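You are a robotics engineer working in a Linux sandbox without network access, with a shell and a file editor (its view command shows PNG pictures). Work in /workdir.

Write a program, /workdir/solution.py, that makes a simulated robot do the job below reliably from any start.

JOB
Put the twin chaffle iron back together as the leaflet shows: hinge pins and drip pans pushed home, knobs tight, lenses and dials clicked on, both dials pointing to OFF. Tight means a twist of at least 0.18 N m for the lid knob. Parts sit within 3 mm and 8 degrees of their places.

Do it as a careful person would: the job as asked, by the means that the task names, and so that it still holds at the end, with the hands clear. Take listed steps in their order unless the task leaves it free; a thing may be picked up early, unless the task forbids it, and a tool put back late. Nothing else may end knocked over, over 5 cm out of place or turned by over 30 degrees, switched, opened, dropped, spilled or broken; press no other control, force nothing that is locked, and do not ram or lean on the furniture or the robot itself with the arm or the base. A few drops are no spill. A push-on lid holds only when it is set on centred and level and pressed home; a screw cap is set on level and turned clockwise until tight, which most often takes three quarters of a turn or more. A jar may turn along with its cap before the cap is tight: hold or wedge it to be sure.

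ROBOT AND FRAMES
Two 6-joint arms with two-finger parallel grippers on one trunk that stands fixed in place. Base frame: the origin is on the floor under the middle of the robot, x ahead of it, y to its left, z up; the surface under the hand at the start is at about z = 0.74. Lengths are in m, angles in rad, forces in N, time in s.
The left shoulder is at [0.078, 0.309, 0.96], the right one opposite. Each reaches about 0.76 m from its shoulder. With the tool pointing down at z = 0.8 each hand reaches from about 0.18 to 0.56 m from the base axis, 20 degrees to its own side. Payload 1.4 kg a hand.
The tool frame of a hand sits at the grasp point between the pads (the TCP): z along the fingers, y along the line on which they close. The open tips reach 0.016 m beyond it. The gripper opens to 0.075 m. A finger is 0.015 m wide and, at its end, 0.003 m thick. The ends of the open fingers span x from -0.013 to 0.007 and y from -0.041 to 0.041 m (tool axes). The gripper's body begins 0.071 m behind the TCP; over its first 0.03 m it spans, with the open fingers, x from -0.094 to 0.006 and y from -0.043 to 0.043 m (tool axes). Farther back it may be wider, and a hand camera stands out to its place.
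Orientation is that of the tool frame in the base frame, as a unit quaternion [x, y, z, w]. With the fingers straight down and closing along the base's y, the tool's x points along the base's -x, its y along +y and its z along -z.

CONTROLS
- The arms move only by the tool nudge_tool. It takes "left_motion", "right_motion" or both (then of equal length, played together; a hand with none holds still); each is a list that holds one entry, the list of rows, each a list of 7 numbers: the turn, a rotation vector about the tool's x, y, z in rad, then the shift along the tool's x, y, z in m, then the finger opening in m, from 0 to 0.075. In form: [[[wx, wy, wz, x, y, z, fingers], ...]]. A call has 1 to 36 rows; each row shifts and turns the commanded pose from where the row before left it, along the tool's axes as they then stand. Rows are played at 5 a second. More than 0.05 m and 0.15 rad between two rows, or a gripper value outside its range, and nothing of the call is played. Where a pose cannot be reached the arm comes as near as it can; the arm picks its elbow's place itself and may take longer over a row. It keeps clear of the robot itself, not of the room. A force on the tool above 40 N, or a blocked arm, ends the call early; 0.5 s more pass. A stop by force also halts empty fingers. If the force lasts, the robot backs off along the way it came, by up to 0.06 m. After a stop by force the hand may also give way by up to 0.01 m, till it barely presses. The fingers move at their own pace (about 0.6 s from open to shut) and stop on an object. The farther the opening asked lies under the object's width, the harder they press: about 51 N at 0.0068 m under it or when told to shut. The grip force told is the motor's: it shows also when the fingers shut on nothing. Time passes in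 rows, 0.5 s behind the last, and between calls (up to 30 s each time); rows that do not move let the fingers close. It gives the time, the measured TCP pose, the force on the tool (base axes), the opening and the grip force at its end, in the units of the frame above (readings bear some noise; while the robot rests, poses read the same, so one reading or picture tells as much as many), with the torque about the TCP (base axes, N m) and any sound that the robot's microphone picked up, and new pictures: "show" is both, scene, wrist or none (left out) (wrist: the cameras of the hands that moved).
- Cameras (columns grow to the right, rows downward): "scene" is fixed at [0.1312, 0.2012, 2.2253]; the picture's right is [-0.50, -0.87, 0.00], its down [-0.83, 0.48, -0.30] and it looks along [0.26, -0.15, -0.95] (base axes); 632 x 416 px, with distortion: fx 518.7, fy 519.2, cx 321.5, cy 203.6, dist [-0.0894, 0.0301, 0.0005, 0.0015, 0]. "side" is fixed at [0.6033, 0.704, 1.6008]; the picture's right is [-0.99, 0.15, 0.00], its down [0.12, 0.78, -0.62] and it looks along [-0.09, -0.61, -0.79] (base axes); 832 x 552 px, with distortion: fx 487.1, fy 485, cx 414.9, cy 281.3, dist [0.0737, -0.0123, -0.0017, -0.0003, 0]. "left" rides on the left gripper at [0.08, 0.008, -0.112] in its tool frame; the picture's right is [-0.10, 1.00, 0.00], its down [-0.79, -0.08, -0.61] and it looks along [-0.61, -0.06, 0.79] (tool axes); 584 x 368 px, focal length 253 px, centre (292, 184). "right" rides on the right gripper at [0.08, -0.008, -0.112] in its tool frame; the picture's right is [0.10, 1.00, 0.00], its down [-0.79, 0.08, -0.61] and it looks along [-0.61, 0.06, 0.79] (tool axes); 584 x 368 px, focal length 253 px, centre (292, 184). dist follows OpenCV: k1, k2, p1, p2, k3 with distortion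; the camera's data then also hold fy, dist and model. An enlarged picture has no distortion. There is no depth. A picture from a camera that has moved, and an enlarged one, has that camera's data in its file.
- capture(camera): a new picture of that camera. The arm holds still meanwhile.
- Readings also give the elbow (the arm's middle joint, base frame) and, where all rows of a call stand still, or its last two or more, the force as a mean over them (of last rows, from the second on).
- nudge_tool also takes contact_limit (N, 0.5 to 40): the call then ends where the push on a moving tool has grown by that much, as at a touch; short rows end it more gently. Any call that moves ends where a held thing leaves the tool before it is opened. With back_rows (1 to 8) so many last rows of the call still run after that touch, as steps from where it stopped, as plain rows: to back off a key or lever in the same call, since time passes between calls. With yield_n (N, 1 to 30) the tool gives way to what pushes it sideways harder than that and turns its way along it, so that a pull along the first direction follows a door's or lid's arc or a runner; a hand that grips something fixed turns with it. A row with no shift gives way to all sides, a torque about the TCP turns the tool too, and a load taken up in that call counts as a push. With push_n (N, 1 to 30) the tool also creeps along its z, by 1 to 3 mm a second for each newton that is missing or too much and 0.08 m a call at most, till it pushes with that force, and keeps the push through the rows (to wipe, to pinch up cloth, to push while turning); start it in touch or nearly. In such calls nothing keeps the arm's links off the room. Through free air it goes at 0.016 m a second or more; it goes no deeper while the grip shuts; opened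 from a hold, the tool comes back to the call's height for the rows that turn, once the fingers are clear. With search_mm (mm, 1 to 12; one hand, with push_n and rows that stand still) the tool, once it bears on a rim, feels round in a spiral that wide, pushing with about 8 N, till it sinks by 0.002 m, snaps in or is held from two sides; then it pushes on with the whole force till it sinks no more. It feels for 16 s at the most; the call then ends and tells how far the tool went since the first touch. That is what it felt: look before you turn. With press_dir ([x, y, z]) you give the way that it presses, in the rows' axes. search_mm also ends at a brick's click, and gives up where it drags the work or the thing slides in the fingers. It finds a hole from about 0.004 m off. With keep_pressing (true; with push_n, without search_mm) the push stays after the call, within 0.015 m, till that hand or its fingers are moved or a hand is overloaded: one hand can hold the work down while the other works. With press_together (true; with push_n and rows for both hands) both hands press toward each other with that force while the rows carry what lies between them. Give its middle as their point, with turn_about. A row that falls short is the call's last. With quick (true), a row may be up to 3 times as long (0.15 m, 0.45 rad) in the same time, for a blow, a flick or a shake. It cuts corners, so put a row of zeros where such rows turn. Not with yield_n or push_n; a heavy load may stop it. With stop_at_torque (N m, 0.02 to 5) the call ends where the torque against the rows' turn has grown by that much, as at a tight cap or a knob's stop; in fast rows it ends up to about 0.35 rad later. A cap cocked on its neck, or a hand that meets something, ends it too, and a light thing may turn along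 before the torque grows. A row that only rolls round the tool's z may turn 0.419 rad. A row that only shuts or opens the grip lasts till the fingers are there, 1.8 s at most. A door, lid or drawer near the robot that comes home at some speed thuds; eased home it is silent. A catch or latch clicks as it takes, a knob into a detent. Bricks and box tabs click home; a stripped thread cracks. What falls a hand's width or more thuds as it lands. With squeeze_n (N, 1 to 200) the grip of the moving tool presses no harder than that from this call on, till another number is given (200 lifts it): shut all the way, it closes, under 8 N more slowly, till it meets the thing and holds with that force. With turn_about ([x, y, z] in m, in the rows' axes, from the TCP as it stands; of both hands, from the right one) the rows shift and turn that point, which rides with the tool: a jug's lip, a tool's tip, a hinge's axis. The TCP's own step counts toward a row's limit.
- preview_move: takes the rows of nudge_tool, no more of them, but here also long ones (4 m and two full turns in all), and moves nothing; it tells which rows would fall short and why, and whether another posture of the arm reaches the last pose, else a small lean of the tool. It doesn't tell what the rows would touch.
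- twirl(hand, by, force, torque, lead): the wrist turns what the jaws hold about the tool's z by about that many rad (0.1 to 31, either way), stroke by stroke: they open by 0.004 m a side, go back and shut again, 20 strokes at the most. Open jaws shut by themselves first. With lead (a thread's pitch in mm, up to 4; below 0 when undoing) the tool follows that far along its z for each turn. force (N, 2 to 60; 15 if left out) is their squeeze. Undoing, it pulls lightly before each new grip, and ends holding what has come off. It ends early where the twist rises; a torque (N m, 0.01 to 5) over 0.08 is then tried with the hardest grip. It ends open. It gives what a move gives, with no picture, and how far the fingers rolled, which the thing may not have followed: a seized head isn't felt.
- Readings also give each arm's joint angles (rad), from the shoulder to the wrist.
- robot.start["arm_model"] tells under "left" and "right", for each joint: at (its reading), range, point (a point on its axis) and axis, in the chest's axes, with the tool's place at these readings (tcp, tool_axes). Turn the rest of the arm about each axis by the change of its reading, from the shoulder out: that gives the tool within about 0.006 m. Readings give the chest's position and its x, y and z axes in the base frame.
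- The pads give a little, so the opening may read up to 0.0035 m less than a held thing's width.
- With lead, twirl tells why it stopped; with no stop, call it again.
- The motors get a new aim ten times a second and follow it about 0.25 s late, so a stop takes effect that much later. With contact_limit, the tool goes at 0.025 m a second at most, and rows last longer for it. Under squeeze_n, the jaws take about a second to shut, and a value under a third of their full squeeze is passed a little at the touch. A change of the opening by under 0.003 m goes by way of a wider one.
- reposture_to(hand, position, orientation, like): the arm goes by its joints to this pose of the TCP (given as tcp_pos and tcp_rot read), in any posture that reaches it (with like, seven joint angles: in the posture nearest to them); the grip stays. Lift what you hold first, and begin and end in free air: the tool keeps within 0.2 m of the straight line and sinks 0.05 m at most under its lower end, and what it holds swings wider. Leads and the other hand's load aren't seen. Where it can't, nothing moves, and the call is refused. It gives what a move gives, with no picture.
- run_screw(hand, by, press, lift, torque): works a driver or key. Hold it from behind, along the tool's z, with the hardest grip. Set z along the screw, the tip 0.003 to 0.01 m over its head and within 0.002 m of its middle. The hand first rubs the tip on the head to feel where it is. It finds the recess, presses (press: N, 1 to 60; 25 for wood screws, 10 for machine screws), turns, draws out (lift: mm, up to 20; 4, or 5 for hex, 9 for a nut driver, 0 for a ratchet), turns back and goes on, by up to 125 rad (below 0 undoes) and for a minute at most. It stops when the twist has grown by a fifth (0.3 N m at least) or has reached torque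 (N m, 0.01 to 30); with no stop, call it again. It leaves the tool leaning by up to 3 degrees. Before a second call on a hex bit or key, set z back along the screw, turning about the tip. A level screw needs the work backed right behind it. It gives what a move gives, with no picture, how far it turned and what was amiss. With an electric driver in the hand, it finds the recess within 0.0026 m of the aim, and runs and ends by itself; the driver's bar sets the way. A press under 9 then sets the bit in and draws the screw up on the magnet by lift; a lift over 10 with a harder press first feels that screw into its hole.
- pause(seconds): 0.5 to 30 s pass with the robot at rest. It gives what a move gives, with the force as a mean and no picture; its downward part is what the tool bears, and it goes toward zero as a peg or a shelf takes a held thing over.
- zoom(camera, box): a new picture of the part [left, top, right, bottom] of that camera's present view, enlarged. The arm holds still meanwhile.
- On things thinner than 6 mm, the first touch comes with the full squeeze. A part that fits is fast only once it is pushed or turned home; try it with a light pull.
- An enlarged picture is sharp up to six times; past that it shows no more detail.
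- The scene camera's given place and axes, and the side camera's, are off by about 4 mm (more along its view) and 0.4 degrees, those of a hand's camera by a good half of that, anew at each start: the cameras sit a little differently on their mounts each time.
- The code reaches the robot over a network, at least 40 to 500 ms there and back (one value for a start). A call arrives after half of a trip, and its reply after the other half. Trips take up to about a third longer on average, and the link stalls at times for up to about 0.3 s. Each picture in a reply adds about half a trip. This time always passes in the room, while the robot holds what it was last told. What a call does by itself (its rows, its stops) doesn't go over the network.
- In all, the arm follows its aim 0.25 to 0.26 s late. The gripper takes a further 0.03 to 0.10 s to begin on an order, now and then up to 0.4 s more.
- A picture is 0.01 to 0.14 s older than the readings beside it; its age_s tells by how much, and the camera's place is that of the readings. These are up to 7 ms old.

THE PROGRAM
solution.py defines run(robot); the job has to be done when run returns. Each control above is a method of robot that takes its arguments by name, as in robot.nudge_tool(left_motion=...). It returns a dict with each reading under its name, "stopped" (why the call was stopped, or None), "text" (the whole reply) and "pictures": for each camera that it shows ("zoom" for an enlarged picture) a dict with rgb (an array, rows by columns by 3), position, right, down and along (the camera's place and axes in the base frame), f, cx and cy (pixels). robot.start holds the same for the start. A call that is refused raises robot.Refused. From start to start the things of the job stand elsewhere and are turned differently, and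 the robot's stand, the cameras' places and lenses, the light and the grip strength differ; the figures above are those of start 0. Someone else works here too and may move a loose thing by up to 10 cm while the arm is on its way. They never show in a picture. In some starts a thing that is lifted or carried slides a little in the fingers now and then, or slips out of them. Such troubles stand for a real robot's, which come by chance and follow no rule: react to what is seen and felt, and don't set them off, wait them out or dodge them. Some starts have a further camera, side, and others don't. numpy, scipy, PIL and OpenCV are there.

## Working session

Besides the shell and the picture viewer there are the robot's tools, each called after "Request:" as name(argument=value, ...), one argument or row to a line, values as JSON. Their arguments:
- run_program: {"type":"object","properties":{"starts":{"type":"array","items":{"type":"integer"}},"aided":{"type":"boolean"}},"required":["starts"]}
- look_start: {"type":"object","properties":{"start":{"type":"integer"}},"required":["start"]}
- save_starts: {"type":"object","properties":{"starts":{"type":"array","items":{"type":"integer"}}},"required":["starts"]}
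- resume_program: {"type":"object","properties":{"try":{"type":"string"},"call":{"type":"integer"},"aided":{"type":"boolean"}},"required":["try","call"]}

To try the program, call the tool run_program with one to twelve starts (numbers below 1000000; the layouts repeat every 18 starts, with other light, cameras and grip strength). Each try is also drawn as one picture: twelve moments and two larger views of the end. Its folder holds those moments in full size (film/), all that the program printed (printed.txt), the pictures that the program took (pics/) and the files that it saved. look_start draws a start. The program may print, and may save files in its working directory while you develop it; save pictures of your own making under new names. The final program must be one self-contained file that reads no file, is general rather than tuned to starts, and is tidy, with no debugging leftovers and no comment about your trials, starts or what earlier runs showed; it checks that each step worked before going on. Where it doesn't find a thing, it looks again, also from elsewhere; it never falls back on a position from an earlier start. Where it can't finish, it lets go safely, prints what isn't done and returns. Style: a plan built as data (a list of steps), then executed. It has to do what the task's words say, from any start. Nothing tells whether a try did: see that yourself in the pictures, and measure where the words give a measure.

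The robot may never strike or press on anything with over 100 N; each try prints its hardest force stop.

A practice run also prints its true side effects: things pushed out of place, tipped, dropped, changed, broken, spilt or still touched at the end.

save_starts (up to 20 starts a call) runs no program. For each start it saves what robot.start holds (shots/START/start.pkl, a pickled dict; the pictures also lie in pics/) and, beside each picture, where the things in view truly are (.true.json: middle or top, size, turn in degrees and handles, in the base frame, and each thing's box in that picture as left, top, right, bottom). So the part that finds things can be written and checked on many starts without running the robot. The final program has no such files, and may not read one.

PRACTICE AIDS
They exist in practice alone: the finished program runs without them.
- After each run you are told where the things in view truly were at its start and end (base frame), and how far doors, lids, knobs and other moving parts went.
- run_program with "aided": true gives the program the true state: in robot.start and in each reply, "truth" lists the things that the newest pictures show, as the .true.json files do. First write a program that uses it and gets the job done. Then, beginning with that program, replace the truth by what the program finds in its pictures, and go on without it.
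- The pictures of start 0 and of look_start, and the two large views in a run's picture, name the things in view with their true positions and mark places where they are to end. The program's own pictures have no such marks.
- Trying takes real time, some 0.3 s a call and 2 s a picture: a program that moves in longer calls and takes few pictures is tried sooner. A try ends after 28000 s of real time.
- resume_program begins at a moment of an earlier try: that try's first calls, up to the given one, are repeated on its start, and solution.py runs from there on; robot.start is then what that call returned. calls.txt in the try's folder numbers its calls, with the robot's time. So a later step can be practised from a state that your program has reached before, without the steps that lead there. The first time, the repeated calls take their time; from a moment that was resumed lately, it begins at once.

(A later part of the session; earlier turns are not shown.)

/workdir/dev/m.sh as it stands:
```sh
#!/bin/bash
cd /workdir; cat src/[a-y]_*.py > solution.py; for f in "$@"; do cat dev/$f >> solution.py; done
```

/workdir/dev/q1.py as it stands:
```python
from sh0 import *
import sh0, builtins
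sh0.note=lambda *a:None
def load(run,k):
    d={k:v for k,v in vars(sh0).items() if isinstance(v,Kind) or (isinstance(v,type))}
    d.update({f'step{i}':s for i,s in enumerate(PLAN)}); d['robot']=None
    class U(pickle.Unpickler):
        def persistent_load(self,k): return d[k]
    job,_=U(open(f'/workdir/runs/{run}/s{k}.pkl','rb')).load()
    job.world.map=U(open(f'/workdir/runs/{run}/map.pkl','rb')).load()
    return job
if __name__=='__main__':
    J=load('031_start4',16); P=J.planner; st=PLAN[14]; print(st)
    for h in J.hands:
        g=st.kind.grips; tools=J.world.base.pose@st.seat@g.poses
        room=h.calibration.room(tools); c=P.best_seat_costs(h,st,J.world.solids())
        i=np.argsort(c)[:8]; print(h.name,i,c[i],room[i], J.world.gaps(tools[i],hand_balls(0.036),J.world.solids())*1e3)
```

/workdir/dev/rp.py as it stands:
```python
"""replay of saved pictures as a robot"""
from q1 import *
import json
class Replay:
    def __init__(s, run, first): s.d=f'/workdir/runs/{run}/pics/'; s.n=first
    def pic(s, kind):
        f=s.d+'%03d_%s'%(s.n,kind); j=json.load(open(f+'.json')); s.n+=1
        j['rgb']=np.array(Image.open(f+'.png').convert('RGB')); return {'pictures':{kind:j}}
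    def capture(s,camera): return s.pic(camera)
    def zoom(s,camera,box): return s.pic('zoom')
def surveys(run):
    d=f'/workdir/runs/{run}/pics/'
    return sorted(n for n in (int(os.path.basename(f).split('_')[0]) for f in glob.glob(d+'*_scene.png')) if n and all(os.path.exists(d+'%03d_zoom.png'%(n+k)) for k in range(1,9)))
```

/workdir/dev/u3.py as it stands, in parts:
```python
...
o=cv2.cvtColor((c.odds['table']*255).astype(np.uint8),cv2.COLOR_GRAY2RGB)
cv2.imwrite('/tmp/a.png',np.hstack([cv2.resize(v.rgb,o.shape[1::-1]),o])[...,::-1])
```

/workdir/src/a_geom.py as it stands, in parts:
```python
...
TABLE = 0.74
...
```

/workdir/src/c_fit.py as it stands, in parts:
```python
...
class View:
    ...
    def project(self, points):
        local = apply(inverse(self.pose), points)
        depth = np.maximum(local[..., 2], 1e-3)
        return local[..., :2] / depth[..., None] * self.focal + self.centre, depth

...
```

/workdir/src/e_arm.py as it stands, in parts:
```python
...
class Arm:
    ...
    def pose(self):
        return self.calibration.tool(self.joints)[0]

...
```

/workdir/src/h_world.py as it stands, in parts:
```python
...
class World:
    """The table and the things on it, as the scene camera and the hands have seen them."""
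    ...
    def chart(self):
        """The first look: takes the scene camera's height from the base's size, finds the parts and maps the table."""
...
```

Request:
run_program(
  starts=[200,201,202,203,204,205,206,207,208,209,210,211],
  aided=true,
)

```text
start 200: the program ran to its end; ended at 12 s after 12 calls; force stops 0; side effects: none; picture: runs/044_start200/film.png
truly, at the start (base frame, m): twin chaffle iron base middle [0.523, -0.08, 0.781], turned -93.0 degrees; heating ring middle [0.325, 0.137, 0.744], turned -99.0 degrees; lower waffle plate middle [0.471, 0.153, 0.748], turned 90.0 degrees; upper waffle plate middle [0.342, 0.35, 0.764], turned 143.0 degrees; teal iron lid middle [0.553, 0.355, 0.755], turned 2.0 degrees; hinge pin middle [0.666, 0.127, 0.748], turned -64.0 degrees; drip pan middle [0.678, 0.261, 0.75], turned 86.0 degrees; heating ring middle [0.327, -0.02, 0.744], turned -119.0 degrees; lower waffle plate middle [0.476, -0.321, 0.748], turned -98.0 degrees; upper waffle plate middle [0.404, -0.529, 0.764], turned -56.0 degrees; yellow iron lid middle [0.588, -0.558, 0.755], turned 160.0 degrees; hinge pin middle [0.708, -0.415, 0.748], turned 25.0 degrees; drip pan middle [0.64, -0.312, 0.75], turned -132.0 degrees; lid knob middle [0.361, 0.221, 0.75], turned 129.0 degrees; heat dial middle [0.318, -0.281, 0.749], turned 168.0 degrees; lamp lens middle [0.28, 0.052, 0.747], turned 126.0 degrees
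truly, at the end (base frame, m): twin chaffle iron base middle [0.523, -0.08, 0.781], turned -93.0 degrees; heating ring middle [0.325, 0.137, 0.744], turned -99.0 degrees; lower waffle plate middle [0.471, 0.153, 0.748], turned 90.0 degrees; upper waffle plate middle [0.342, 0.35, 0.764], turned 143.0 degrees; teal iron lid middle [0.553, 0.355, 0.755], turned 2.0 degrees; hinge pin middle [0.666, 0.127, 0.748], turned -64.0 degrees; drip pan middle [0.678, 0.261, 0.75], turned 86.0 degrees; heating ring middle [0.327, -0.02, 0.744], turned -119.0 degrees; lower waffle plate middle [0.476, -0.321, 0.748], turned -98.0 degrees; upper waffle plate middle [0.404, -0.529, 0.764], turned -56.0 degrees; yellow iron lid middle [0.588, -0.558, 0.755], turned 160.0 degrees; hinge pin middle [0.708, -0.415, 0.748], turned 25.0 degrees; drip pan middle [0.64, -0.312, 0.75], turned -132.0 degrees; lid knob middle [0.361, 0.221, 0.75], turned 129.0 degrees; heat dial middle [0.318, -0.281, 0.749], turned 168.0 degrees; lamp lens middle [0.28, 0.052, 0.747], turned 126.0 degrees

start 201: the program ran to its end; ended at 15 s after 14 calls; force stops 0; side effects: none; picture: runs/044_start201/film.png
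truly, at the start (base frame, m): twin chaffle iron base middle [0.579, 0.024, 0.781], turned 0.0 degrees; heating ring middle [0.356, 0.052, 0.744], turned 16.0 degrees; lower waffle plate middle [0.473, 0.311, 0.748], turned -84.0 degrees; upper waffle plate middle [0.358, 0.5, 0.764], turned 13.0 degrees; teal iron lid middle [0.688, 0.496, 0.755], turned -106.0 degrees; hinge pin middle [0.458, 0.198, 0.748], turned 12.0 degrees; drip pan middle [0.665, 0.329, 0.75], turned 13.0 degrees; heating ring middle [0.339, -0.252, 0.744], turned -10.0 degrees; lower waffle plate middle [0.509, -0.221, 0.748], turned 19.0 degrees; upper waffle plate middle [0.423, -0.45, 0.764], turned 10.0 degrees; yellow iron lid middle [0.688, -0.426, 0.755], turned -151.0 degrees; hinge pin middle [0.408, -0.331, 0.748], turned -174.0 degrees; drip pan middle [0.64, -0.246, 0.75], turned -179.0 degrees; lid knob middle [0.534, 0.185, 0.75], turned -50.0 degrees; heat dial middle [0.383, -0.06, 0.749], turned 3.0 degrees; lamp lens middle [0.32, 0.212, 0.747], turned 67.0 degrees
truly, at the end (base frame, m): twin chaffle iron base middle [0.579, 0.024, 0.781], turned 0.0 degrees; heating ring middle [0.356, 0.052, 0.744], turned 16.0 degrees; lower waffle plate middle [0.473, 0.311, 0.748], turned -84.0 degrees; upper waffle plate middle [0.358, 0.5, 0.764], turned 13.0 degrees; teal iron lid middle [0.688, 0.496, 0.755], turned -106.0 degrees; hinge pin middle [0.458, 0.198, 0.748], turned 12.0 degrees; drip pan middle [0.665, 0.329, 0.75], turned 13.0 degrees; heating ring middle [0.339, -0.252, 0.744], turned -10.0 degrees; lower waffle plate middle [0.509, -0.221, 0.748], turned 19.0 degrees; upper waffle plate middle [0.423, -0.45, 0.764], turned 10.0 degrees; yellow iron lid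 middle [0.688, -0.426, 0.755], turned -151.0 degrees; hinge pin middle [0.408, -0.331, 0.748], turned -174.0 degrees; drip pan middle [0.64, -0.246, 0.75], turned -179.0 degrees; lid knob middle [0.534, 0.185, 0.75], turned -50.0 degrees; heat dial middle [0.383, -0.06, 0.749], turned 3.0 degrees; lamp lens middle [0.32, 0.212, 0.747], turned 67.0 degrees

start 202: the program ran to its end; ended at 13 s after 13 calls; force stops 0; side effects: none; picture: runs/044_start202/film.png
truly, at the start (base frame, m): twin chaffle iron base middle [0.579, -0.065, 0.781], turned 177.0 degrees; heating ring middle [0.488, 0.098, 0.744], turned -174.0 degrees; lower waffle plate middle [0.488, 0.21, 0.748], turned -91.0 degrees; upper waffle plate middle [0.396, 0.437, 0.764], turned 91.0 degrees; teal iron lid middle [0.566, 0.389, 0.755], turned 109.0 degrees; hinge pin middle [0.694, 0.333, 0.748], turned 126.0 degrees; drip pan middle [0.657, 0.171, 0.75], turned -174.0 degrees; heating ring middle [0.371, -0.093, 0.744], turned 94.0 degrees; lower waffle plate middle [0.487, -0.272, 0.748], turned -82.0 degrees; upper waffle plate middle [0.383, -0.437, 0.764], turned -6.0 degrees; yellow iron lid middle [0.598, -0.476, 0.755], turned 175.0 degrees; hinge pin middle [0.524, -0.366, 0.748], turned 7.0 degrees; drip pan middle [0.651, -0.277, 0.75], turned -154.0 degrees; lid knob middle [0.364, -0.161, 0.75], turned 119.0 degrees; heat dial middle [0.325, 0.168, 0.749], turned -5.0 degrees; lamp lens middle [0.293, -0.011, 0.747], turned -118.0 degrees
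truly, at the end (base frame, m): twin chaffle iron base middle [0.579, -0.065, 0.781], turned 177.0 degrees; heating ring middle [0.488, 0.098, 0.744], turned -174.0 degrees; lower waffle plate middle [0.488, 0.21, 0.748], turned -91.0 degrees; upper waffle plate middle [0.396, 0.437, 0.764], turned 91.0 degrees; teal iron lid middle [0.566, 0.389, 0.755], turned 109.0 degrees; hinge pin middle [0.694, 0.333, 0.748], turned 126.0 degrees; drip pan middle [0.657, 0.171, 0.75], turned -174.0 degrees; heating ring middle [0.371, -0.093, 0.744], turned 94.0 degrees; lower waffle plate middle [0.487, -0.272, 0.748], turned -82.0 degrees; upper waffle plate middle [0.383, -0.437, 0.764], turned -6.0 degrees; yellow iron lid middle [0.598, -0.476, 0.755], turned 175.0 degrees; hinge pin middle [0.524, -0.366, 0.748], turned 7.0 degrees; drip pan middle [0.651, -0.277, 0.75], turned -154.0 degrees; lid knob middle [0.364, -0.161, 0.75], turned 119.0 degrees; heat dial middle [0.325, 0.168, 0.749], turned -5.0 degrees; lamp lens middle [0.293, -0.011, 0.747], turned -118.0 degrees

start 203: the program ran to its end; ended at 16 s after 13 calls; force stops 0; side effects: none; picture: runs/044_start203/film.png
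truly, at the start (base frame, m): twin chaffle iron base middle [0.56, -0.006, 0.781], turned -89.0 degrees; heating ring middle [0.315, 0.222, 0.744], turned -147.0 degrees; lower waffle plate middle [0.542, 0.324, 0.748], turned -84.0 degrees; upper waffle plate middle [0.378, 0.479, 0.764], turned 49.0 degrees; teal iron lid middle [0.602, 0.519, 0.755], turned -68.0 degrees; hinge pin middle [0.36, 0.343, 0.748], turned 137.0 degrees; drip pan middle [0.748, 0.341, 0.75], turned -19.0 degrees; heating ring middle [0.32, -0.2, 0.744], turned -37.0 degrees; lower waffle plate middle [0.456, -0.233, 0.748], turned 93.0 degrees; upper waffle plate middle [0.406, -0.433, 0.764], turned -113.0 degrees; yellow iron lid middle [0.711, -0.4, 0.755], turned -88.0 degrees; hinge pin middle [0.704, 0.043, 0.748], turned 98.0 degrees; drip pan middle [0.592, -0.271, 0.75], turned -76.0 degrees; lid knob middle [0.382, 0.009, 0.75], turned 171.0 degrees; heat dial middle [0.303, 0.075, 0.749], turned -171.0 degrees; lamp lens middle [0.381, 0.264, 0.747], turned 14.0 degrees
truly, at the end (base frame, m): twin chaffle iron base middle [0.56, -0.006, 0.781], turned -89.0 degrees; heating ring middle [0.315, 0.222, 0.744], turned -147.0 degrees; lower waffle plate middle [0.542, 0.324, 0.748], turned -84.0 degrees; upper waffle plate middle [0.378, 0.479, 0.764], turned 49.0 degrees; teal iron lid middle [0.602, 0.519, 0.755], turned -68.0 degrees; hinge pin middle [0.36, 0.343, 0.748], turned 137.0 degrees; drip pan middle [0.748, 0.341, 0.75], turned -19.0 degrees; heating ring middle [0.32, -0.2, 0.744], turned -37.0 degrees; lower waffle plate middle [0.456, -0.233, 0.748], turned 93.0 degrees; upper waffle plate middle [0.406, -0.433, 0.764], turned -113.0 degrees; yellow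 iron lid middle [0.711, -0.4, 0.755], turned -88.0 degrees; hinge pin middle [0.704, 0.043, 0.748], turned 98.0 degrees; drip pan middle [0.592, -0.271, 0.75], turned -76.0 degrees; lid knob middle [0.382, 0.009, 0.75], turned 171.0 degrees; heat dial middle [0.303, 0.075, 0.749], turned -171.0 degrees; lamp lens middle [0.381, 0.264, 0.747], turned 14.0 degrees

start 204: the program ran to its end; ended at 15 s after 14 calls; force stops 0; side effects: none; picture: runs/044_start204/film.png
truly, at the start (base frame, m): twin chaffle iron base middle [0.529, -0.057, 0.781], turned -91.0 degrees; heating ring middle [0.272, 0.257, 0.744], turned 79.0 degrees; lower waffle plate middle [0.411, 0.182, 0.748], turned -69.0 degrees; upper waffle plate middle [0.326, 0.384, 0.764], turned 89.0 degrees; teal iron lid middle [0.525, 0.4, 0.755], turned -17.0 degrees; hinge pin middle [0.544, 0.232, 0.748], turned 141.0 degrees; drip pan middle [0.641, 0.228, 0.75], turned 4.0 degrees; heating ring middle [0.315, -0.121, 0.744], turned 77.0 degrees; lower waffle plate middle [0.435, -0.289, 0.748], turned -89.0 degrees; upper waffle plate middle [0.28, -0.506, 0.764], turned -77.0 degrees; yellow iron lid middle [0.572, -0.49, 0.755], turned -82.0 degrees; hinge pin middle [0.349, -0.395, 0.748], turned -123.0 degrees; drip pan middle [0.617, -0.362, 0.75], turned 75.0 degrees; lid knob middle [0.294, 0.008, 0.75], turned 179.0 degrees; heat dial middle [0.236, -0.038, 0.749], turned 162.0 degrees; lamp lens middle [0.304, -0.219, 0.747], turned -93.0 degrees
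truly, at the end (base frame, m): twin chaffle iron base middle [0.529, -0.057, 0.781], turned -91.0 degrees; heating ring middle [0.272, 0.257, 0.744], turned 79.0 degrees; lower waffle plate middle [0.411, 0.182, 0.748], turned -69.0 degrees; upper waffle plate middle [0.326, 0.384, 0.764], turned 89.0 degrees; teal iron lid middle [0.525, 0.4, 0.755], turned -17.0 degrees; hinge pin middle [0.544, 0.232, 0.748], turned 141.0 degrees; drip pan middle [0.641, 0.228, 0.75], turned 4.0 degrees; heating ring middle [0.315, -0.121, 0.744], turned 77.0 degrees; lower waffle plate middle [0.435, -0.289, 0.748], turned -89.0 degrees; upper waffle plate middle [0.28, -0.506, 0.764], turned -77.0 degrees; yellow iron lid middle [0.572, -0.49, 0.755], turned -82.0 degrees; hinge pin middle [0.349, -0.395, 0.748], turned -123.0 degrees; drip pan middle [0.617, -0.362, 0.75], turned 75.0 degrees; lid knob middle [0.294, 0.008, 0.75], turned 179.0 degrees; heat dial middle [0.236, -0.038, 0.749], turned 162.0 degrees; lamp lens middle [0.304, -0.219, 0.747], turned -93.0 degrees

start 205: the program ran to its end; ended at 12 s after 12 calls; force stops 0; side effects: none; picture: runs/044_start205/film.png
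truly, at the start (base frame, m): twin chaffle iron base middle [0.534, -0.122, 0.781], turned -90.0 degrees; heating ring middle [0.35, -0.087, 0.744], turned -9.0 degrees; lower waffle plate middle [0.377, 0.125, 0.748], turned -117.0 degrees; upper waffle plate middle [0.379, 0.31, 0.764], turned -119.0 degrees; teal iron lid middle [0.554, 0.239, 0.755], turned -92.0 degrees; hinge pin middle [0.687, 0.021, 0.748], turned 0.0 degrees; drip pan middle [0.797, 0.203, 0.75], turned 169.0 degrees; heating ring middle [0.348, -0.177, 0.744], turned -110.0 degrees; lower waffle plate middle [0.446, -0.356, 0.748], turned -77.0 degrees; upper waffle plate middle [0.369, -0.529, 0.764], turned 18.0 degrees; yellow iron lid middle [0.556, -0.525, 0.755], turned -82.0 degrees; hinge pin middle [0.618, -0.329, 0.748], turned -140.0 degrees; drip pan middle [0.706, -0.502, 0.75], turned -89.0 degrees; lid knob middle [0.274, -0.201, 0.75], turned -47.0 degrees; heat dial middle [0.624, 0.126, 0.749], turned -52.0 degrees; lamp lens middle [0.288, -0.039, 0.747], turned -43.0 degrees
truly, at the end (base frame, m): twin chaffle iron base middle [0.534, -0.122, 0.781], turned -90.0 degrees; heating ring middle [0.35, -0.087, 0.744], turned -9.0 degrees; lower waffle plate middle [0.377, 0.125, 0.748], turned -117.0 degrees; upper waffle plate middle [0.379, 0.31, 0.764], turned -119.0 degrees; teal iron lid middle [0.554, 0.239, 0.755], turned -92.0 degrees; hinge pin middle [0.687, 0.021, 0.748], turned 0.0 degrees; drip pan middle [0.797, 0.203, 0.75], turned 169.0 degrees; heating ring middle [0.348, -0.177, 0.744], turned -110.0 degrees; lower waffle plate middle [0.446, -0.356, 0.748], turned -77.0 degrees; upper waffle plate middle [0.369, -0.529, 0.764], turned 18.0 degrees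; yellow iron lid middle [0.556, -0.525, 0.755], turned -82.0 degrees; hinge pin middle [0.618, -0.329, 0.748], turned -140.0 degrees; drip pan middle [0.706, -0.502, 0.75], turned -89.0 degrees; lid knob middle [0.274, -0.201, 0.75], turned -47.0 degrees; heat dial middle [0.624, 0.126, 0.749], turned -52.0 degrees; lamp lens middle [0.288, -0.039, 0.747], turned -43.0 degrees

start 206: the program ran to its end; ended at 14 s after 12 calls; force stops 0; side effects: none; picture: runs/044_start206/film.png
truly, at the start (base frame, m): twin chaffle iron base middle [0.471, -0.171, 0.781], turned -176.0 degrees; heating ring middle [0.218, 0.042, 0.744], turned -95.0 degrees; lower waffle plate middle [0.376, 0.121, 0.748], turned -89.0 degrees; upper waffle plate middle [0.325, 0.378, 0.764], turned -149.0 degrees; teal iron lid middle [0.699, 0.222, 0.755], turned -115.0 degrees; hinge pin middle [0.366, 0.233, 0.748], turned -60.0 degrees; drip pan middle [0.454, 0.002, 0.75], turned -103.0 degrees; heating ring middle [0.211, -0.313, 0.744], turned 135.0 degrees; lower waffle plate middle [0.35, -0.386, 0.748], turned -92.0 degrees; upper waffle plate middle [0.338, -0.592, 0.764], turned 175.0 degrees; yellow iron lid middle [0.571, -0.5, 0.755], turned -86.0 degrees; hinge pin middle [0.616, -0.356, 0.748], turned -9.0 degrees; drip pan middle [0.502, -0.362, 0.75], turned -156.0 degrees; lid knob middle [0.232, 0.214, 0.75], turned 53.0 degrees; heat dial middle [0.21, -0.059, 0.749], turned -61.0 degrees; lamp lens middle [0.218, -0.189, 0.747], turned 26.0 degrees
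truly, at the end (base frame, m): twin chaffle iron base middle [0.471, -0.171, 0.781], turned -176.0 degrees; heating ring middle [0.218, 0.042, 0.744], turned -95.0 degrees; lower waffle plate middle [0.376, 0.121, 0.748], turned -89.0 degrees; upper waffle plate middle [0.325, 0.378, 0.764], turned -149.0 degrees; teal iron lid middle [0.699, 0.222, 0.755], turned -115.0 degrees; hinge pin middle [0.366, 0.233, 0.748], turned -60.0 degrees; drip pan middle [0.454, 0.002, 0.75], turned -103.0 degrees; heating ring middle [0.211, -0.313, 0.744], turned 135.0 degrees; lower waffle plate middle [0.35, -0.386, 0.748], turned -92.0 degrees; upper waffle plate middle [0.338, -0.592, 0.764], turned 175.0 degrees; yellow iron lid middle [0.571, -0.5, 0.755], turned -86.0 degrees; hinge pin middle [0.616, -0.356, 0.748], turned -9.0 degrees; drip pan middle [0.502, -0.362, 0.75], turned -156.0 degrees; lid knob middle [0.232, 0.214, 0.75], turned 53.0 degrees; heat dial middle [0.21, -0.059, 0.749], turned -61.0 degrees; lamp lens middle [0.218, -0.189, 0.747], turned 26.0 degrees

start 207: the program ran to its end; ended at 14 s after 14 calls; force stops 0; side effects: none; picture: runs/044_start207/film.png
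truly, at the start (base frame, m): twin chaffle iron base middle [0.526, -0.011, 0.781], turned -91.0 degrees; heating ring middle [0.334, 0.239, 0.744], turned -164.0 degrees; lower waffle plate middle [0.482, 0.237, 0.748], turned -78.0 degrees; upper waffle plate middle [0.384, 0.446, 0.764], turned 0.0 degrees; teal iron lid middle [0.527, 0.423, 0.755], turned -9.0 degrees; hinge pin middle [0.737, 0.243, 0.748], turned 48.0 degrees; drip pan middle [0.726, 0.352, 0.75], turned -163.0 degrees; heating ring middle [0.37, -0.267, 0.744], turned -73.0 degrees; lower waffle plate middle [0.504, -0.263, 0.748], turned -93.0 degrees; upper waffle plate middle [0.357, -0.481, 0.764], turned -12.0 degrees; yellow iron lid middle [0.581, -0.417, 0.755], turned -98.0 degrees; hinge pin middle [0.671, -0.104, 0.748], turned -89.0 degrees; drip pan middle [0.745, -0.324, 0.75], turned 155.0 degrees; lid knob middle [0.312, 0.333, 0.75], turned 144.0 degrees; heat dial middle [0.374, -0.025, 0.749], turned 173.0 degrees; lamp lens middle [0.297, -0.124, 0.747], turned -83.0 degrees
truly, at the end (base frame, m): twin chaffle iron base middle [0.526, -0.011, 0.781], turned -91.0 degrees; heating ring middle [0.334, 0.239, 0.744], turned -164.0 degrees; lower waffle plate middle [0.482, 0.237, 0.748], turned -78.0 degrees; upper waffle plate middle [0.384, 0.446, 0.764], turned 0.0 degrees; teal iron lid middle [0.527, 0.423, 0.755], turned -9.0 degrees; hinge pin middle [0.737, 0.243, 0.748], turned 48.0 degrees; drip pan middle [0.726, 0.352, 0.75], turned -163.0 degrees; heating ring middle [0.37, -0.267, 0.744], turned -73.0 degrees; lower waffle plate middle [0.504, -0.263, 0.748], turned -93.0 degrees; upper waffle plate middle [0.357, -0.481, 0.764], turned -12.0 degrees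; yellow iron lid middle [0.581, -0.417, 0.755], turned -98.0 degrees; hinge pin middle [0.671, -0.104, 0.748], turned -89.0 degrees; drip pan middle [0.745, -0.324, 0.75], turned 155.0 degrees; lid knob middle [0.312, 0.333, 0.75], turned 144.0 degrees; heat dial middle [0.374, -0.025, 0.749], turned 173.0 degrees; lamp lens middle [0.297, -0.124, 0.747], turned -83.0 degrees

start 208: the program ran to its end; ended at 16 s after 12 calls; force stops 0; side effects: none; picture: runs/044_start208/film.png
truly, at the start (base frame, m): twin chaffle iron base middle [0.534, -0.12, 0.781], turned -90.0 degrees; heating ring middle [0.31, 0.195, 0.744], turned 54.0 degrees; lower waffle plate middle [0.462, 0.156, 0.748], turned -83.0 degrees; upper waffle plate middle [0.353, 0.324, 0.764], turned -169.0 degrees; teal iron lid middle [0.577, 0.351, 0.755], turned -105.0 degrees; hinge pin middle [0.386, 0.033, 0.748], turned -56.0 degrees; drip pan middle [0.674, 0.152, 0.75], turned 120.0 degrees; heating ring middle [0.291, -0.363, 0.744], turned 82.0 degrees; lower waffle plate middle [0.531, -0.378, 0.748], turned -89.0 degrees; upper waffle plate middle [0.391, -0.521, 0.764], turned 16.0 degrees; yellow iron lid middle [0.64, -0.568, 0.755], turned -5.0 degrees; hinge pin middle [0.692, -0.134, 0.748], turned 46.0 degrees; drip pan middle [0.678, -0.355, 0.75], turned -102.0 degrees; lid knob middle [0.362, -0.052, 0.75], turned -129.0 degrees; heat dial middle [0.315, 0.006, 0.749], turned 56.0 degrees; lamp lens middle [0.432, -0.362, 0.747], turned -83.0 degrees
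truly, at the end (base frame, m): twin chaffle iron base middle [0.534, -0.12, 0.781], turned -90.0 degrees; heating ring middle [0.31, 0.195, 0.744], turned 54.0 degrees; lower waffle plate middle [0.462, 0.156, 0.748], turned -83.0 degrees; upper waffle plate middle [0.353, 0.324, 0.764], turned -169.0 degrees; teal iron lid middle [0.577, 0.351, 0.755], turned -105.0 degrees; hinge pin middle [0.386, 0.033, 0.748], turned -56.0 degrees; drip pan middle [0.674, 0.152, 0.75], turned 120.0 degrees; heating ring middle [0.291, -0.363, 0.744], turned 82.0 degrees; lower waffle plate middle [0.531, -0.378, 0.748], turned -89.0 degrees; upper waffle plate middle [0.391, -0.521, 0.764], turned 16.0 degrees; yellow iron lid middle [0.64, -0.568, 0.755], turned -5.0 degrees; hinge pin middle [0.692, -0.134, 0.748], turned 46.0 degrees; drip pan middle [0.678, -0.355, 0.75], turned -102.0 degrees; lid knob middle [0.362, -0.052, 0.75], turned -129.0 degrees; heat dial middle [0.315, 0.006, 0.749], turned 56.0 degrees; lamp lens middle [0.432, -0.362, 0.747], turned -83.0 degrees

start 209: the program ran to its end; ended at 14 s after 13 calls; force stops 0; side effects: none; picture: runs/044_start209/film.png
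truly, at the start (base frame, m): twin chaffle iron base middle [0.534, -0.02, 0.781], turned -90.0 degrees; heating ring middle [0.542, 0.37, 0.744], turned 119.0 degrees; lower waffle plate middle [0.544, 0.201, 0.748], turned -93.0 degrees; upper waffle plate middle [0.389, 0.471, 0.764], turned -84.0 degrees; teal iron lid middle [0.694, 0.374, 0.755], turned -87.0 degrees; hinge pin middle [0.695, -0.095, 0.748], turned 131.0 degrees; drip pan middle [0.685, 0.227, 0.75], turned 9.0 degrees; heating ring middle [0.425, -0.372, 0.744], turned 163.0 degrees; lower waffle plate middle [0.472, -0.266, 0.748], turned -89.0 degrees; upper waffle plate middle [0.372, -0.477, 0.764], turned 89.0 degrees; yellow iron lid middle [0.647, -0.503, 0.755], turned -70.0 degrees; hinge pin middle [0.383, -0.138, 0.748], turned -65.0 degrees; drip pan middle [0.664, -0.249, 0.75], turned -178.0 degrees; lid knob middle [0.383, -0.006, 0.75], turned 18.0 degrees; heat dial middle [0.356, 0.333, 0.749], turned -177.0 degrees; lamp lens middle [0.317, -0.061, 0.747], turned -23.0 degrees
truly, at the end (base frame, m): twin chaffle iron base middle [0.534, -0.02, 0.781], turned -90.0 degrees; heating ring middle [0.542, 0.37, 0.744], turned 119.0 degrees; lower waffle plate middle [0.544, 0.201, 0.748], turned -93.0 degrees; upper waffle plate middle [0.389, 0.471, 0.764], turned -84.0 degrees; teal iron lid middle [0.694, 0.374, 0.755], turned -87.0 degrees; hinge pin middle [0.695, -0.095, 0.748], turned 131.0 degrees; drip pan middle [0.685, 0.227, 0.75], turned 9.0 degrees; heating ring middle [0.425, -0.372, 0.744], turned 163.0 degrees; lower waffle plate middle [0.472, -0.266, 0.748], turned -89.0 degrees; upper waffle plate middle [0.372, -0.477, 0.764], turned 89.0 degrees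; yellow iron lid middle [0.647, -0.503, 0.755], turned -70.0 degrees; hinge pin middle [0.383, -0.138, 0.748], turned -65.0 degrees; drip pan middle [0.664, -0.249, 0.75], turned -178.0 degrees; lid knob middle [0.383, -0.006, 0.75], turned 18.0 degrees; heat dial middle [0.356, 0.333, 0.749], turned -177.0 degrees; lamp lens middle [0.317, -0.061, 0.747], turned -23.0 degrees

start 210: the program ran to its end; ended at 13 s after 12 calls; force stops 0; side effects: none; picture: runs/044_start210/film.png
truly, at the start (base frame, m): twin chaffle iron base middle [0.534, -0.02, 0.781], turned -90.0 degrees; heating ring middle [0.375, 0.119, 0.744], turned 171.0 degrees; lower waffle plate middle [0.526, 0.216, 0.748], turned 93.0 degrees; upper waffle plate middle [0.408, 0.416, 0.764], turned 29.0 degrees; teal iron lid middle [0.638, 0.396, 0.755], turned 151.0 degrees; hinge pin middle [0.342, 0.209, 0.748], turned 158.0 degrees; drip pan middle [0.79, 0.266, 0.75], turned 76.0 degrees; heating ring middle [0.318, -0.282, 0.744], turned 73.0 degrees; lower waffle plate middle [0.471, -0.274, 0.748], turned -3.0 degrees; upper waffle plate middle [0.382, -0.441, 0.764], turned -119.0 degrees; yellow iron lid middle [0.705, -0.462, 0.755], turned 16.0 degrees; hinge pin middle [0.69, -0.208, 0.748], turned -129.0 degrees; drip pan middle [0.657, -0.316, 0.75], turned -87.0 degrees; lid knob middle [0.302, -0.135, 0.75], turned -135.0 degrees; heat dial middle [0.372, 0.025, 0.749], turned -104.0 degrees; lamp lens middle [0.343, -0.06, 0.747], turned 80.0 degrees
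truly, at the end (base frame, m): twin chaffle iron base middle [0.534, -0.02, 0.781], turned -90.0 degrees; heating ring middle [0.375, 0.119, 0.744], turned 171.0 degrees; lower waffle plate middle [0.526, 0.216, 0.748], turned 93.0 degrees; upper waffle plate middle [0.408, 0.416, 0.764], turned 29.0 degrees; teal iron lid middle [0.638, 0.396, 0.755], turned 151.0 degrees; hinge pin middle [0.342, 0.209, 0.748], turned 158.0 degrees; drip pan middle [0.79, 0.266, 0.75], turned 76.0 degrees; heating ring middle [0.318, -0.282, 0.744], turned 73.0 degrees; lower waffle plate middle [0.471, -0.274, 0.748], turned -3.0 degrees; upper waffle plate middle [0.382, -0.441, 0.764], turned -119.0 degrees; yellow iron lid middle [0.705, -0.462, 0.755], turned 16.0 degrees; hinge pin middle [0.69, -0.208, 0.748], turned -129.0 degrees; drip pan middle [0.657, -0.316, 0.75], turned -87.0 degrees; lid knob middle [0.302, -0.135, 0.75], turned -135.0 degrees; heat dial middle [0.372, 0.025, 0.749], turned -104.0 degrees; lamp lens middle [0.343, -0.06, 0.747], turned 80.0 degrees

start 211: the program ran to its end; ended at 12 s after 12 calls; force stops 0; side effects: none; picture: runs/044_start211/film.png
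truly, at the start (base frame, m): twin chaffle iron base middle [0.527, 0.068, 0.781], turned -89.0 degrees; heating ring middle [0.361, 0.255, 0.744], turned 178.0 degrees; lower waffle plate middle [0.544, 0.337, 0.748], turned -5.0 degrees; upper waffle plate middle [0.312, 0.531, 0.764], turned 2.0 degrees; teal iron lid middle [0.518, 0.522, 0.755], turned -153.0 degrees; hinge pin middle [0.767, 0.393, 0.748], turned -89.0 degrees; drip pan middle [0.693, 0.268, 0.75], turned -177.0 degrees; heating ring middle [0.366, -0.124, 0.744], turned 177.0 degrees; lower waffle plate middle [0.571, -0.162, 0.748], turned -84.0 degrees; upper waffle plate middle [0.417, -0.397, 0.764], turned -11.0 degrees; yellow iron lid middle [0.561, -0.399, 0.755], turned -2.0 degrees; hinge pin middle [0.688, -0.001, 0.748], turned 140.0 degrees; drip pan middle [0.724, -0.256, 0.75], turned 136.0 degrees; lid knob middle [0.369, -0.041, 0.75], turned 69.0 degrees; heat dial middle [0.328, 0.174, 0.749], turned -158.0 degrees; lamp lens middle [0.386, 0.423, 0.747], turned -170.0 degrees
truly, at the end (base frame, m): twin chaffle iron base middle [0.527, 0.068, 0.781], turned -89.0 degrees; heating ring middle [0.361, 0.255, 0.744], turned 178.0 degrees; lower waffle plate middle [0.544, 0.337, 0.748], turned -5.0 degrees; upper waffle plate middle [0.312, 0.531, 0.764], turned 2.0 degrees; teal iron lid middle [0.518, 0.522, 0.755], turned -153.0 degrees; hinge pin middle [0.767, 0.393, 0.748], turned -89.0 degrees; drip pan middle [0.693, 0.268, 0.75], turned -177.0 degrees; heating ring middle [0.366, -0.124, 0.744], turned 177.0 degrees; lower waffle plate middle [0.571, -0.162, 0.748], turned -84.0 degrees; upper waffle plate middle [0.417, -0.397, 0.764], turned -11.0 degrees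; yellow iron lid middle [0.561, -0.399, 0.755], turned -2.0 degrees; hinge pin middle [0.688, -0.001, 0.748], turned 140.0 degrees; drip pan middle [0.724, -0.256, 0.75], turned 136.0 degrees; lid knob middle [0.369, -0.041, 0.75], turned 69.0 degrees; heat dial middle [0.328, 0.174, 0.749], turned -158.0 degrees; lamp lens middle [0.386, 0.423, 0.747], turned -170.0 degrees
```

```bash
cd /workdir; grep -H -v "survey" runs/044_*/log.txt | cut -c6-200
```

```text
044_start200/log.txt:MISSING [] top [ 248. -680.] [946.5 520. ] 1 dz -1.5
044_start201/log.txt:MISSING [] top [ 248. -572.] [946.5 628. ] 1 dz 8.8
044_start202/log.txt:MISSING [] top [ 248.5 -600. ] [948.5 600. ] 1 dz 11.6
044_start203/log.txt:MISSING [] top [ 247.7 -561.5] [952.5 643.9] 1 dz -3.9
044_start204/log.txt:MISSING [] top [ 208.5 -676. ] [904.5 520. ] 1 dz -0.2
044_start205/log.txt:MISSING [] top [ 256. -716.] [950.5 480. ] 1 dz 1.4
044_start206/log.txt:MISSING ['heat dial'] top [ 148. -716.] [842.5 480. ] 1 dz 2.9
044_start206/log.txt:  TRUTH-ODD heat dial [0.21, -0.059, 0.749] yaw -61.0 tilt 0
044_start206/log.txt:YAW heat dial -102
044_start207/log.txt:MISSING [] top [ 256. -624.] [952.5 576.5] 1 dz 0.7
044_start208/log.txt:MISSING [] top [ 246.5 -712. ] [952.5 486.5] 1 dz 5.3
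044_start209/log.txt:MISSING [] top [ 252. -612.] [948.5 588. ] 1 dz 4.5
044_start210/log.txt:MISSING [] top [ 250.5 -636. ] [950.5 562.5] 1 dz -5.2
044_start211/log.txt:MISSING [] top [ 252.5 -524. ] [958.5 678.5] 1 dz 1.1
```

```bash
cd /workdir/dev; cat > u5.py <<'EOF'
from rp import *
import sys
run=sys.argv[1]
W=World(Replay(run,3)); W.chart(); v=W.map.view
im=v.rgb.copy()
for t in W.things:
    p=v.project(t.pose[None,:3,3])[0][0].astype(int); cv2.putText(im,t.kind.name.split()[-1],tuple(map(int,p)),0,0.6,(255,255,0),1)
cv2.polylines(im,[v.project(np.c_[W.top,np.full(len(W.top),TABLE)])[0].astype(np.int32)],True,(255,0,0),1)
cv2.imwrite('/tmp/a.png',im[...,::-1]); print(W.eye[:3,3])
EOF
python3 u5.py 044_start206
```

```text
[ 0.592 -0.412  1.922]
```

View /tmp/a.png

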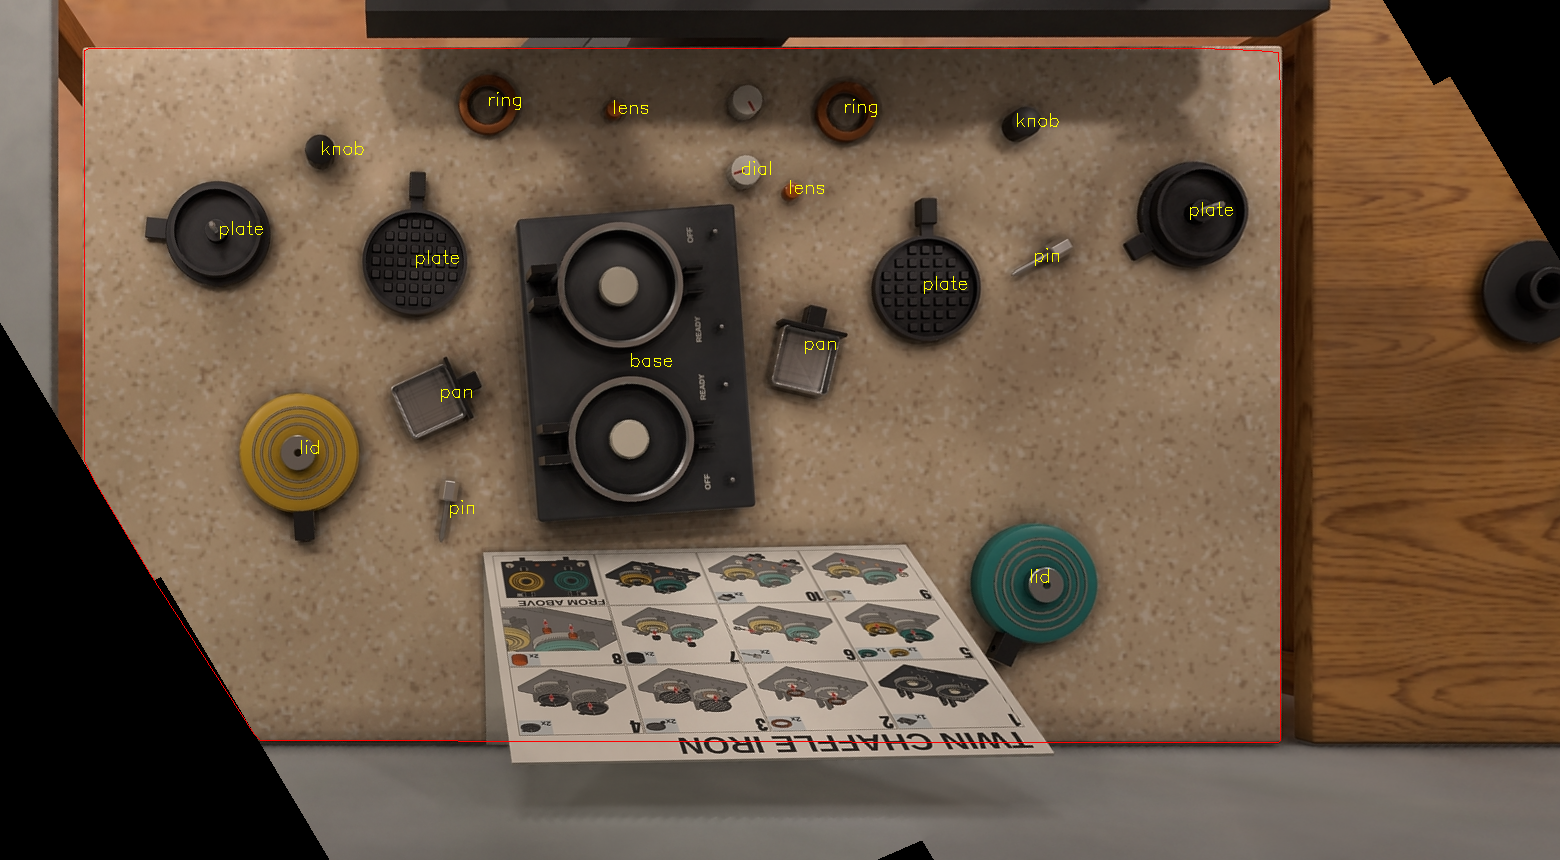

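```bash
cd /workdir; ls dev src; wc -l src/*.py; cat dev/go.sh; cat dev/u5.py
```

```text
dev:
b.sh
build.py
cfg.json
common.py
cp.py
cu.py
dims.pkl
dims1.py
dims2.py
e1.py
e10.py
e11.py
e12.py
e13.py
e14.py
e2.py
e3.py
e4.py
e40.py
e41.py
e42.py
e43.py
e44.py
e45.py
e46.py
e47.py
e48.py
e49.py
e5.py
e50.py
e51.py
e52.py
e53.py
e54.py
e6.py
e7.py
e8.py
e9.py
ed.py
f1.py
f2.py
f3.py
fing.py
fing2.py
fit0.py
fl.py
fr.py
go.sh
hooks.py
k.py
k2.py
k3.py
k4.py
kin.py
l1.py
l2.py
lay.py
lay2.py
lib0.py
loc0.py
m.sh
meas.py
mon.sh
o.py
p1.py
p2.py
p3.py
p4.py
p5.py
pp.py
q1.py
q2.py
q3.py
q4.py
q5.py
q6.py
q7.py
q8.py
q9.py
r1.py
r7.py
r8.py
rp.py
sh0.py
sum.sh
t.py
t1.py
t2.py
t3.py
tools.py
u1.py
u2.py
u3.py
u4.py
u5.py
v.py
v2.py

src:
a_geom.py
b_shape_core.py
c_fit.py
d_map.py
e_arm.py
f_parts.py
f_steps.py
g_find.py
h_world.py
i_hand.py
j_planner.py
k_skills.py
l_job.py
z_run.py
   223 src/a_geom.py
   143 src/b_shape_core.py
   205 src/c_fit.py
   107 src/d_map.py
   226 src/e_arm.py
   282 src/f_parts.py
    83 src/f_steps.py
   116 src/g_find.py
   251 src/h_world.py
   178 src/i_hand.py
   374 src/j_planner.py
   486 src/k_skills.py
   231 src/l_job.py
     7 src/z_run.py
  2912 total
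#!/bin/bash
# go.sh 'json' [devfile]
cd /workdir; echo "$1" > dev/cfg.json; dev/m.sh hooks.py ${2:-r1.py}; python3 -c "import ast;ast.parse(open('solution.py').read())"
from rp import *
import sys
run=sys.argv[1]
W=World(Replay(run,3)); W.chart(); v=W.map.view
im=v.rgb.copy()
for t in W.things:
    p=v.project(t.pose[None,:3,3])[0][0].astype(int); cv2.putText(im,t.kind.name.split()[-1],tuple(map(int,p)),0,0.6,(255,255,0),1)
cv2.polylines(im,[v.project(np.c_[W.top,np.full(len(W.top),TABLE)])[0].astype(np.int32)],True,(255,0,0),1)
cv2.imwrite('/tmp/a.png',im[...,::-1]); print(W.eye[:3,3])
```

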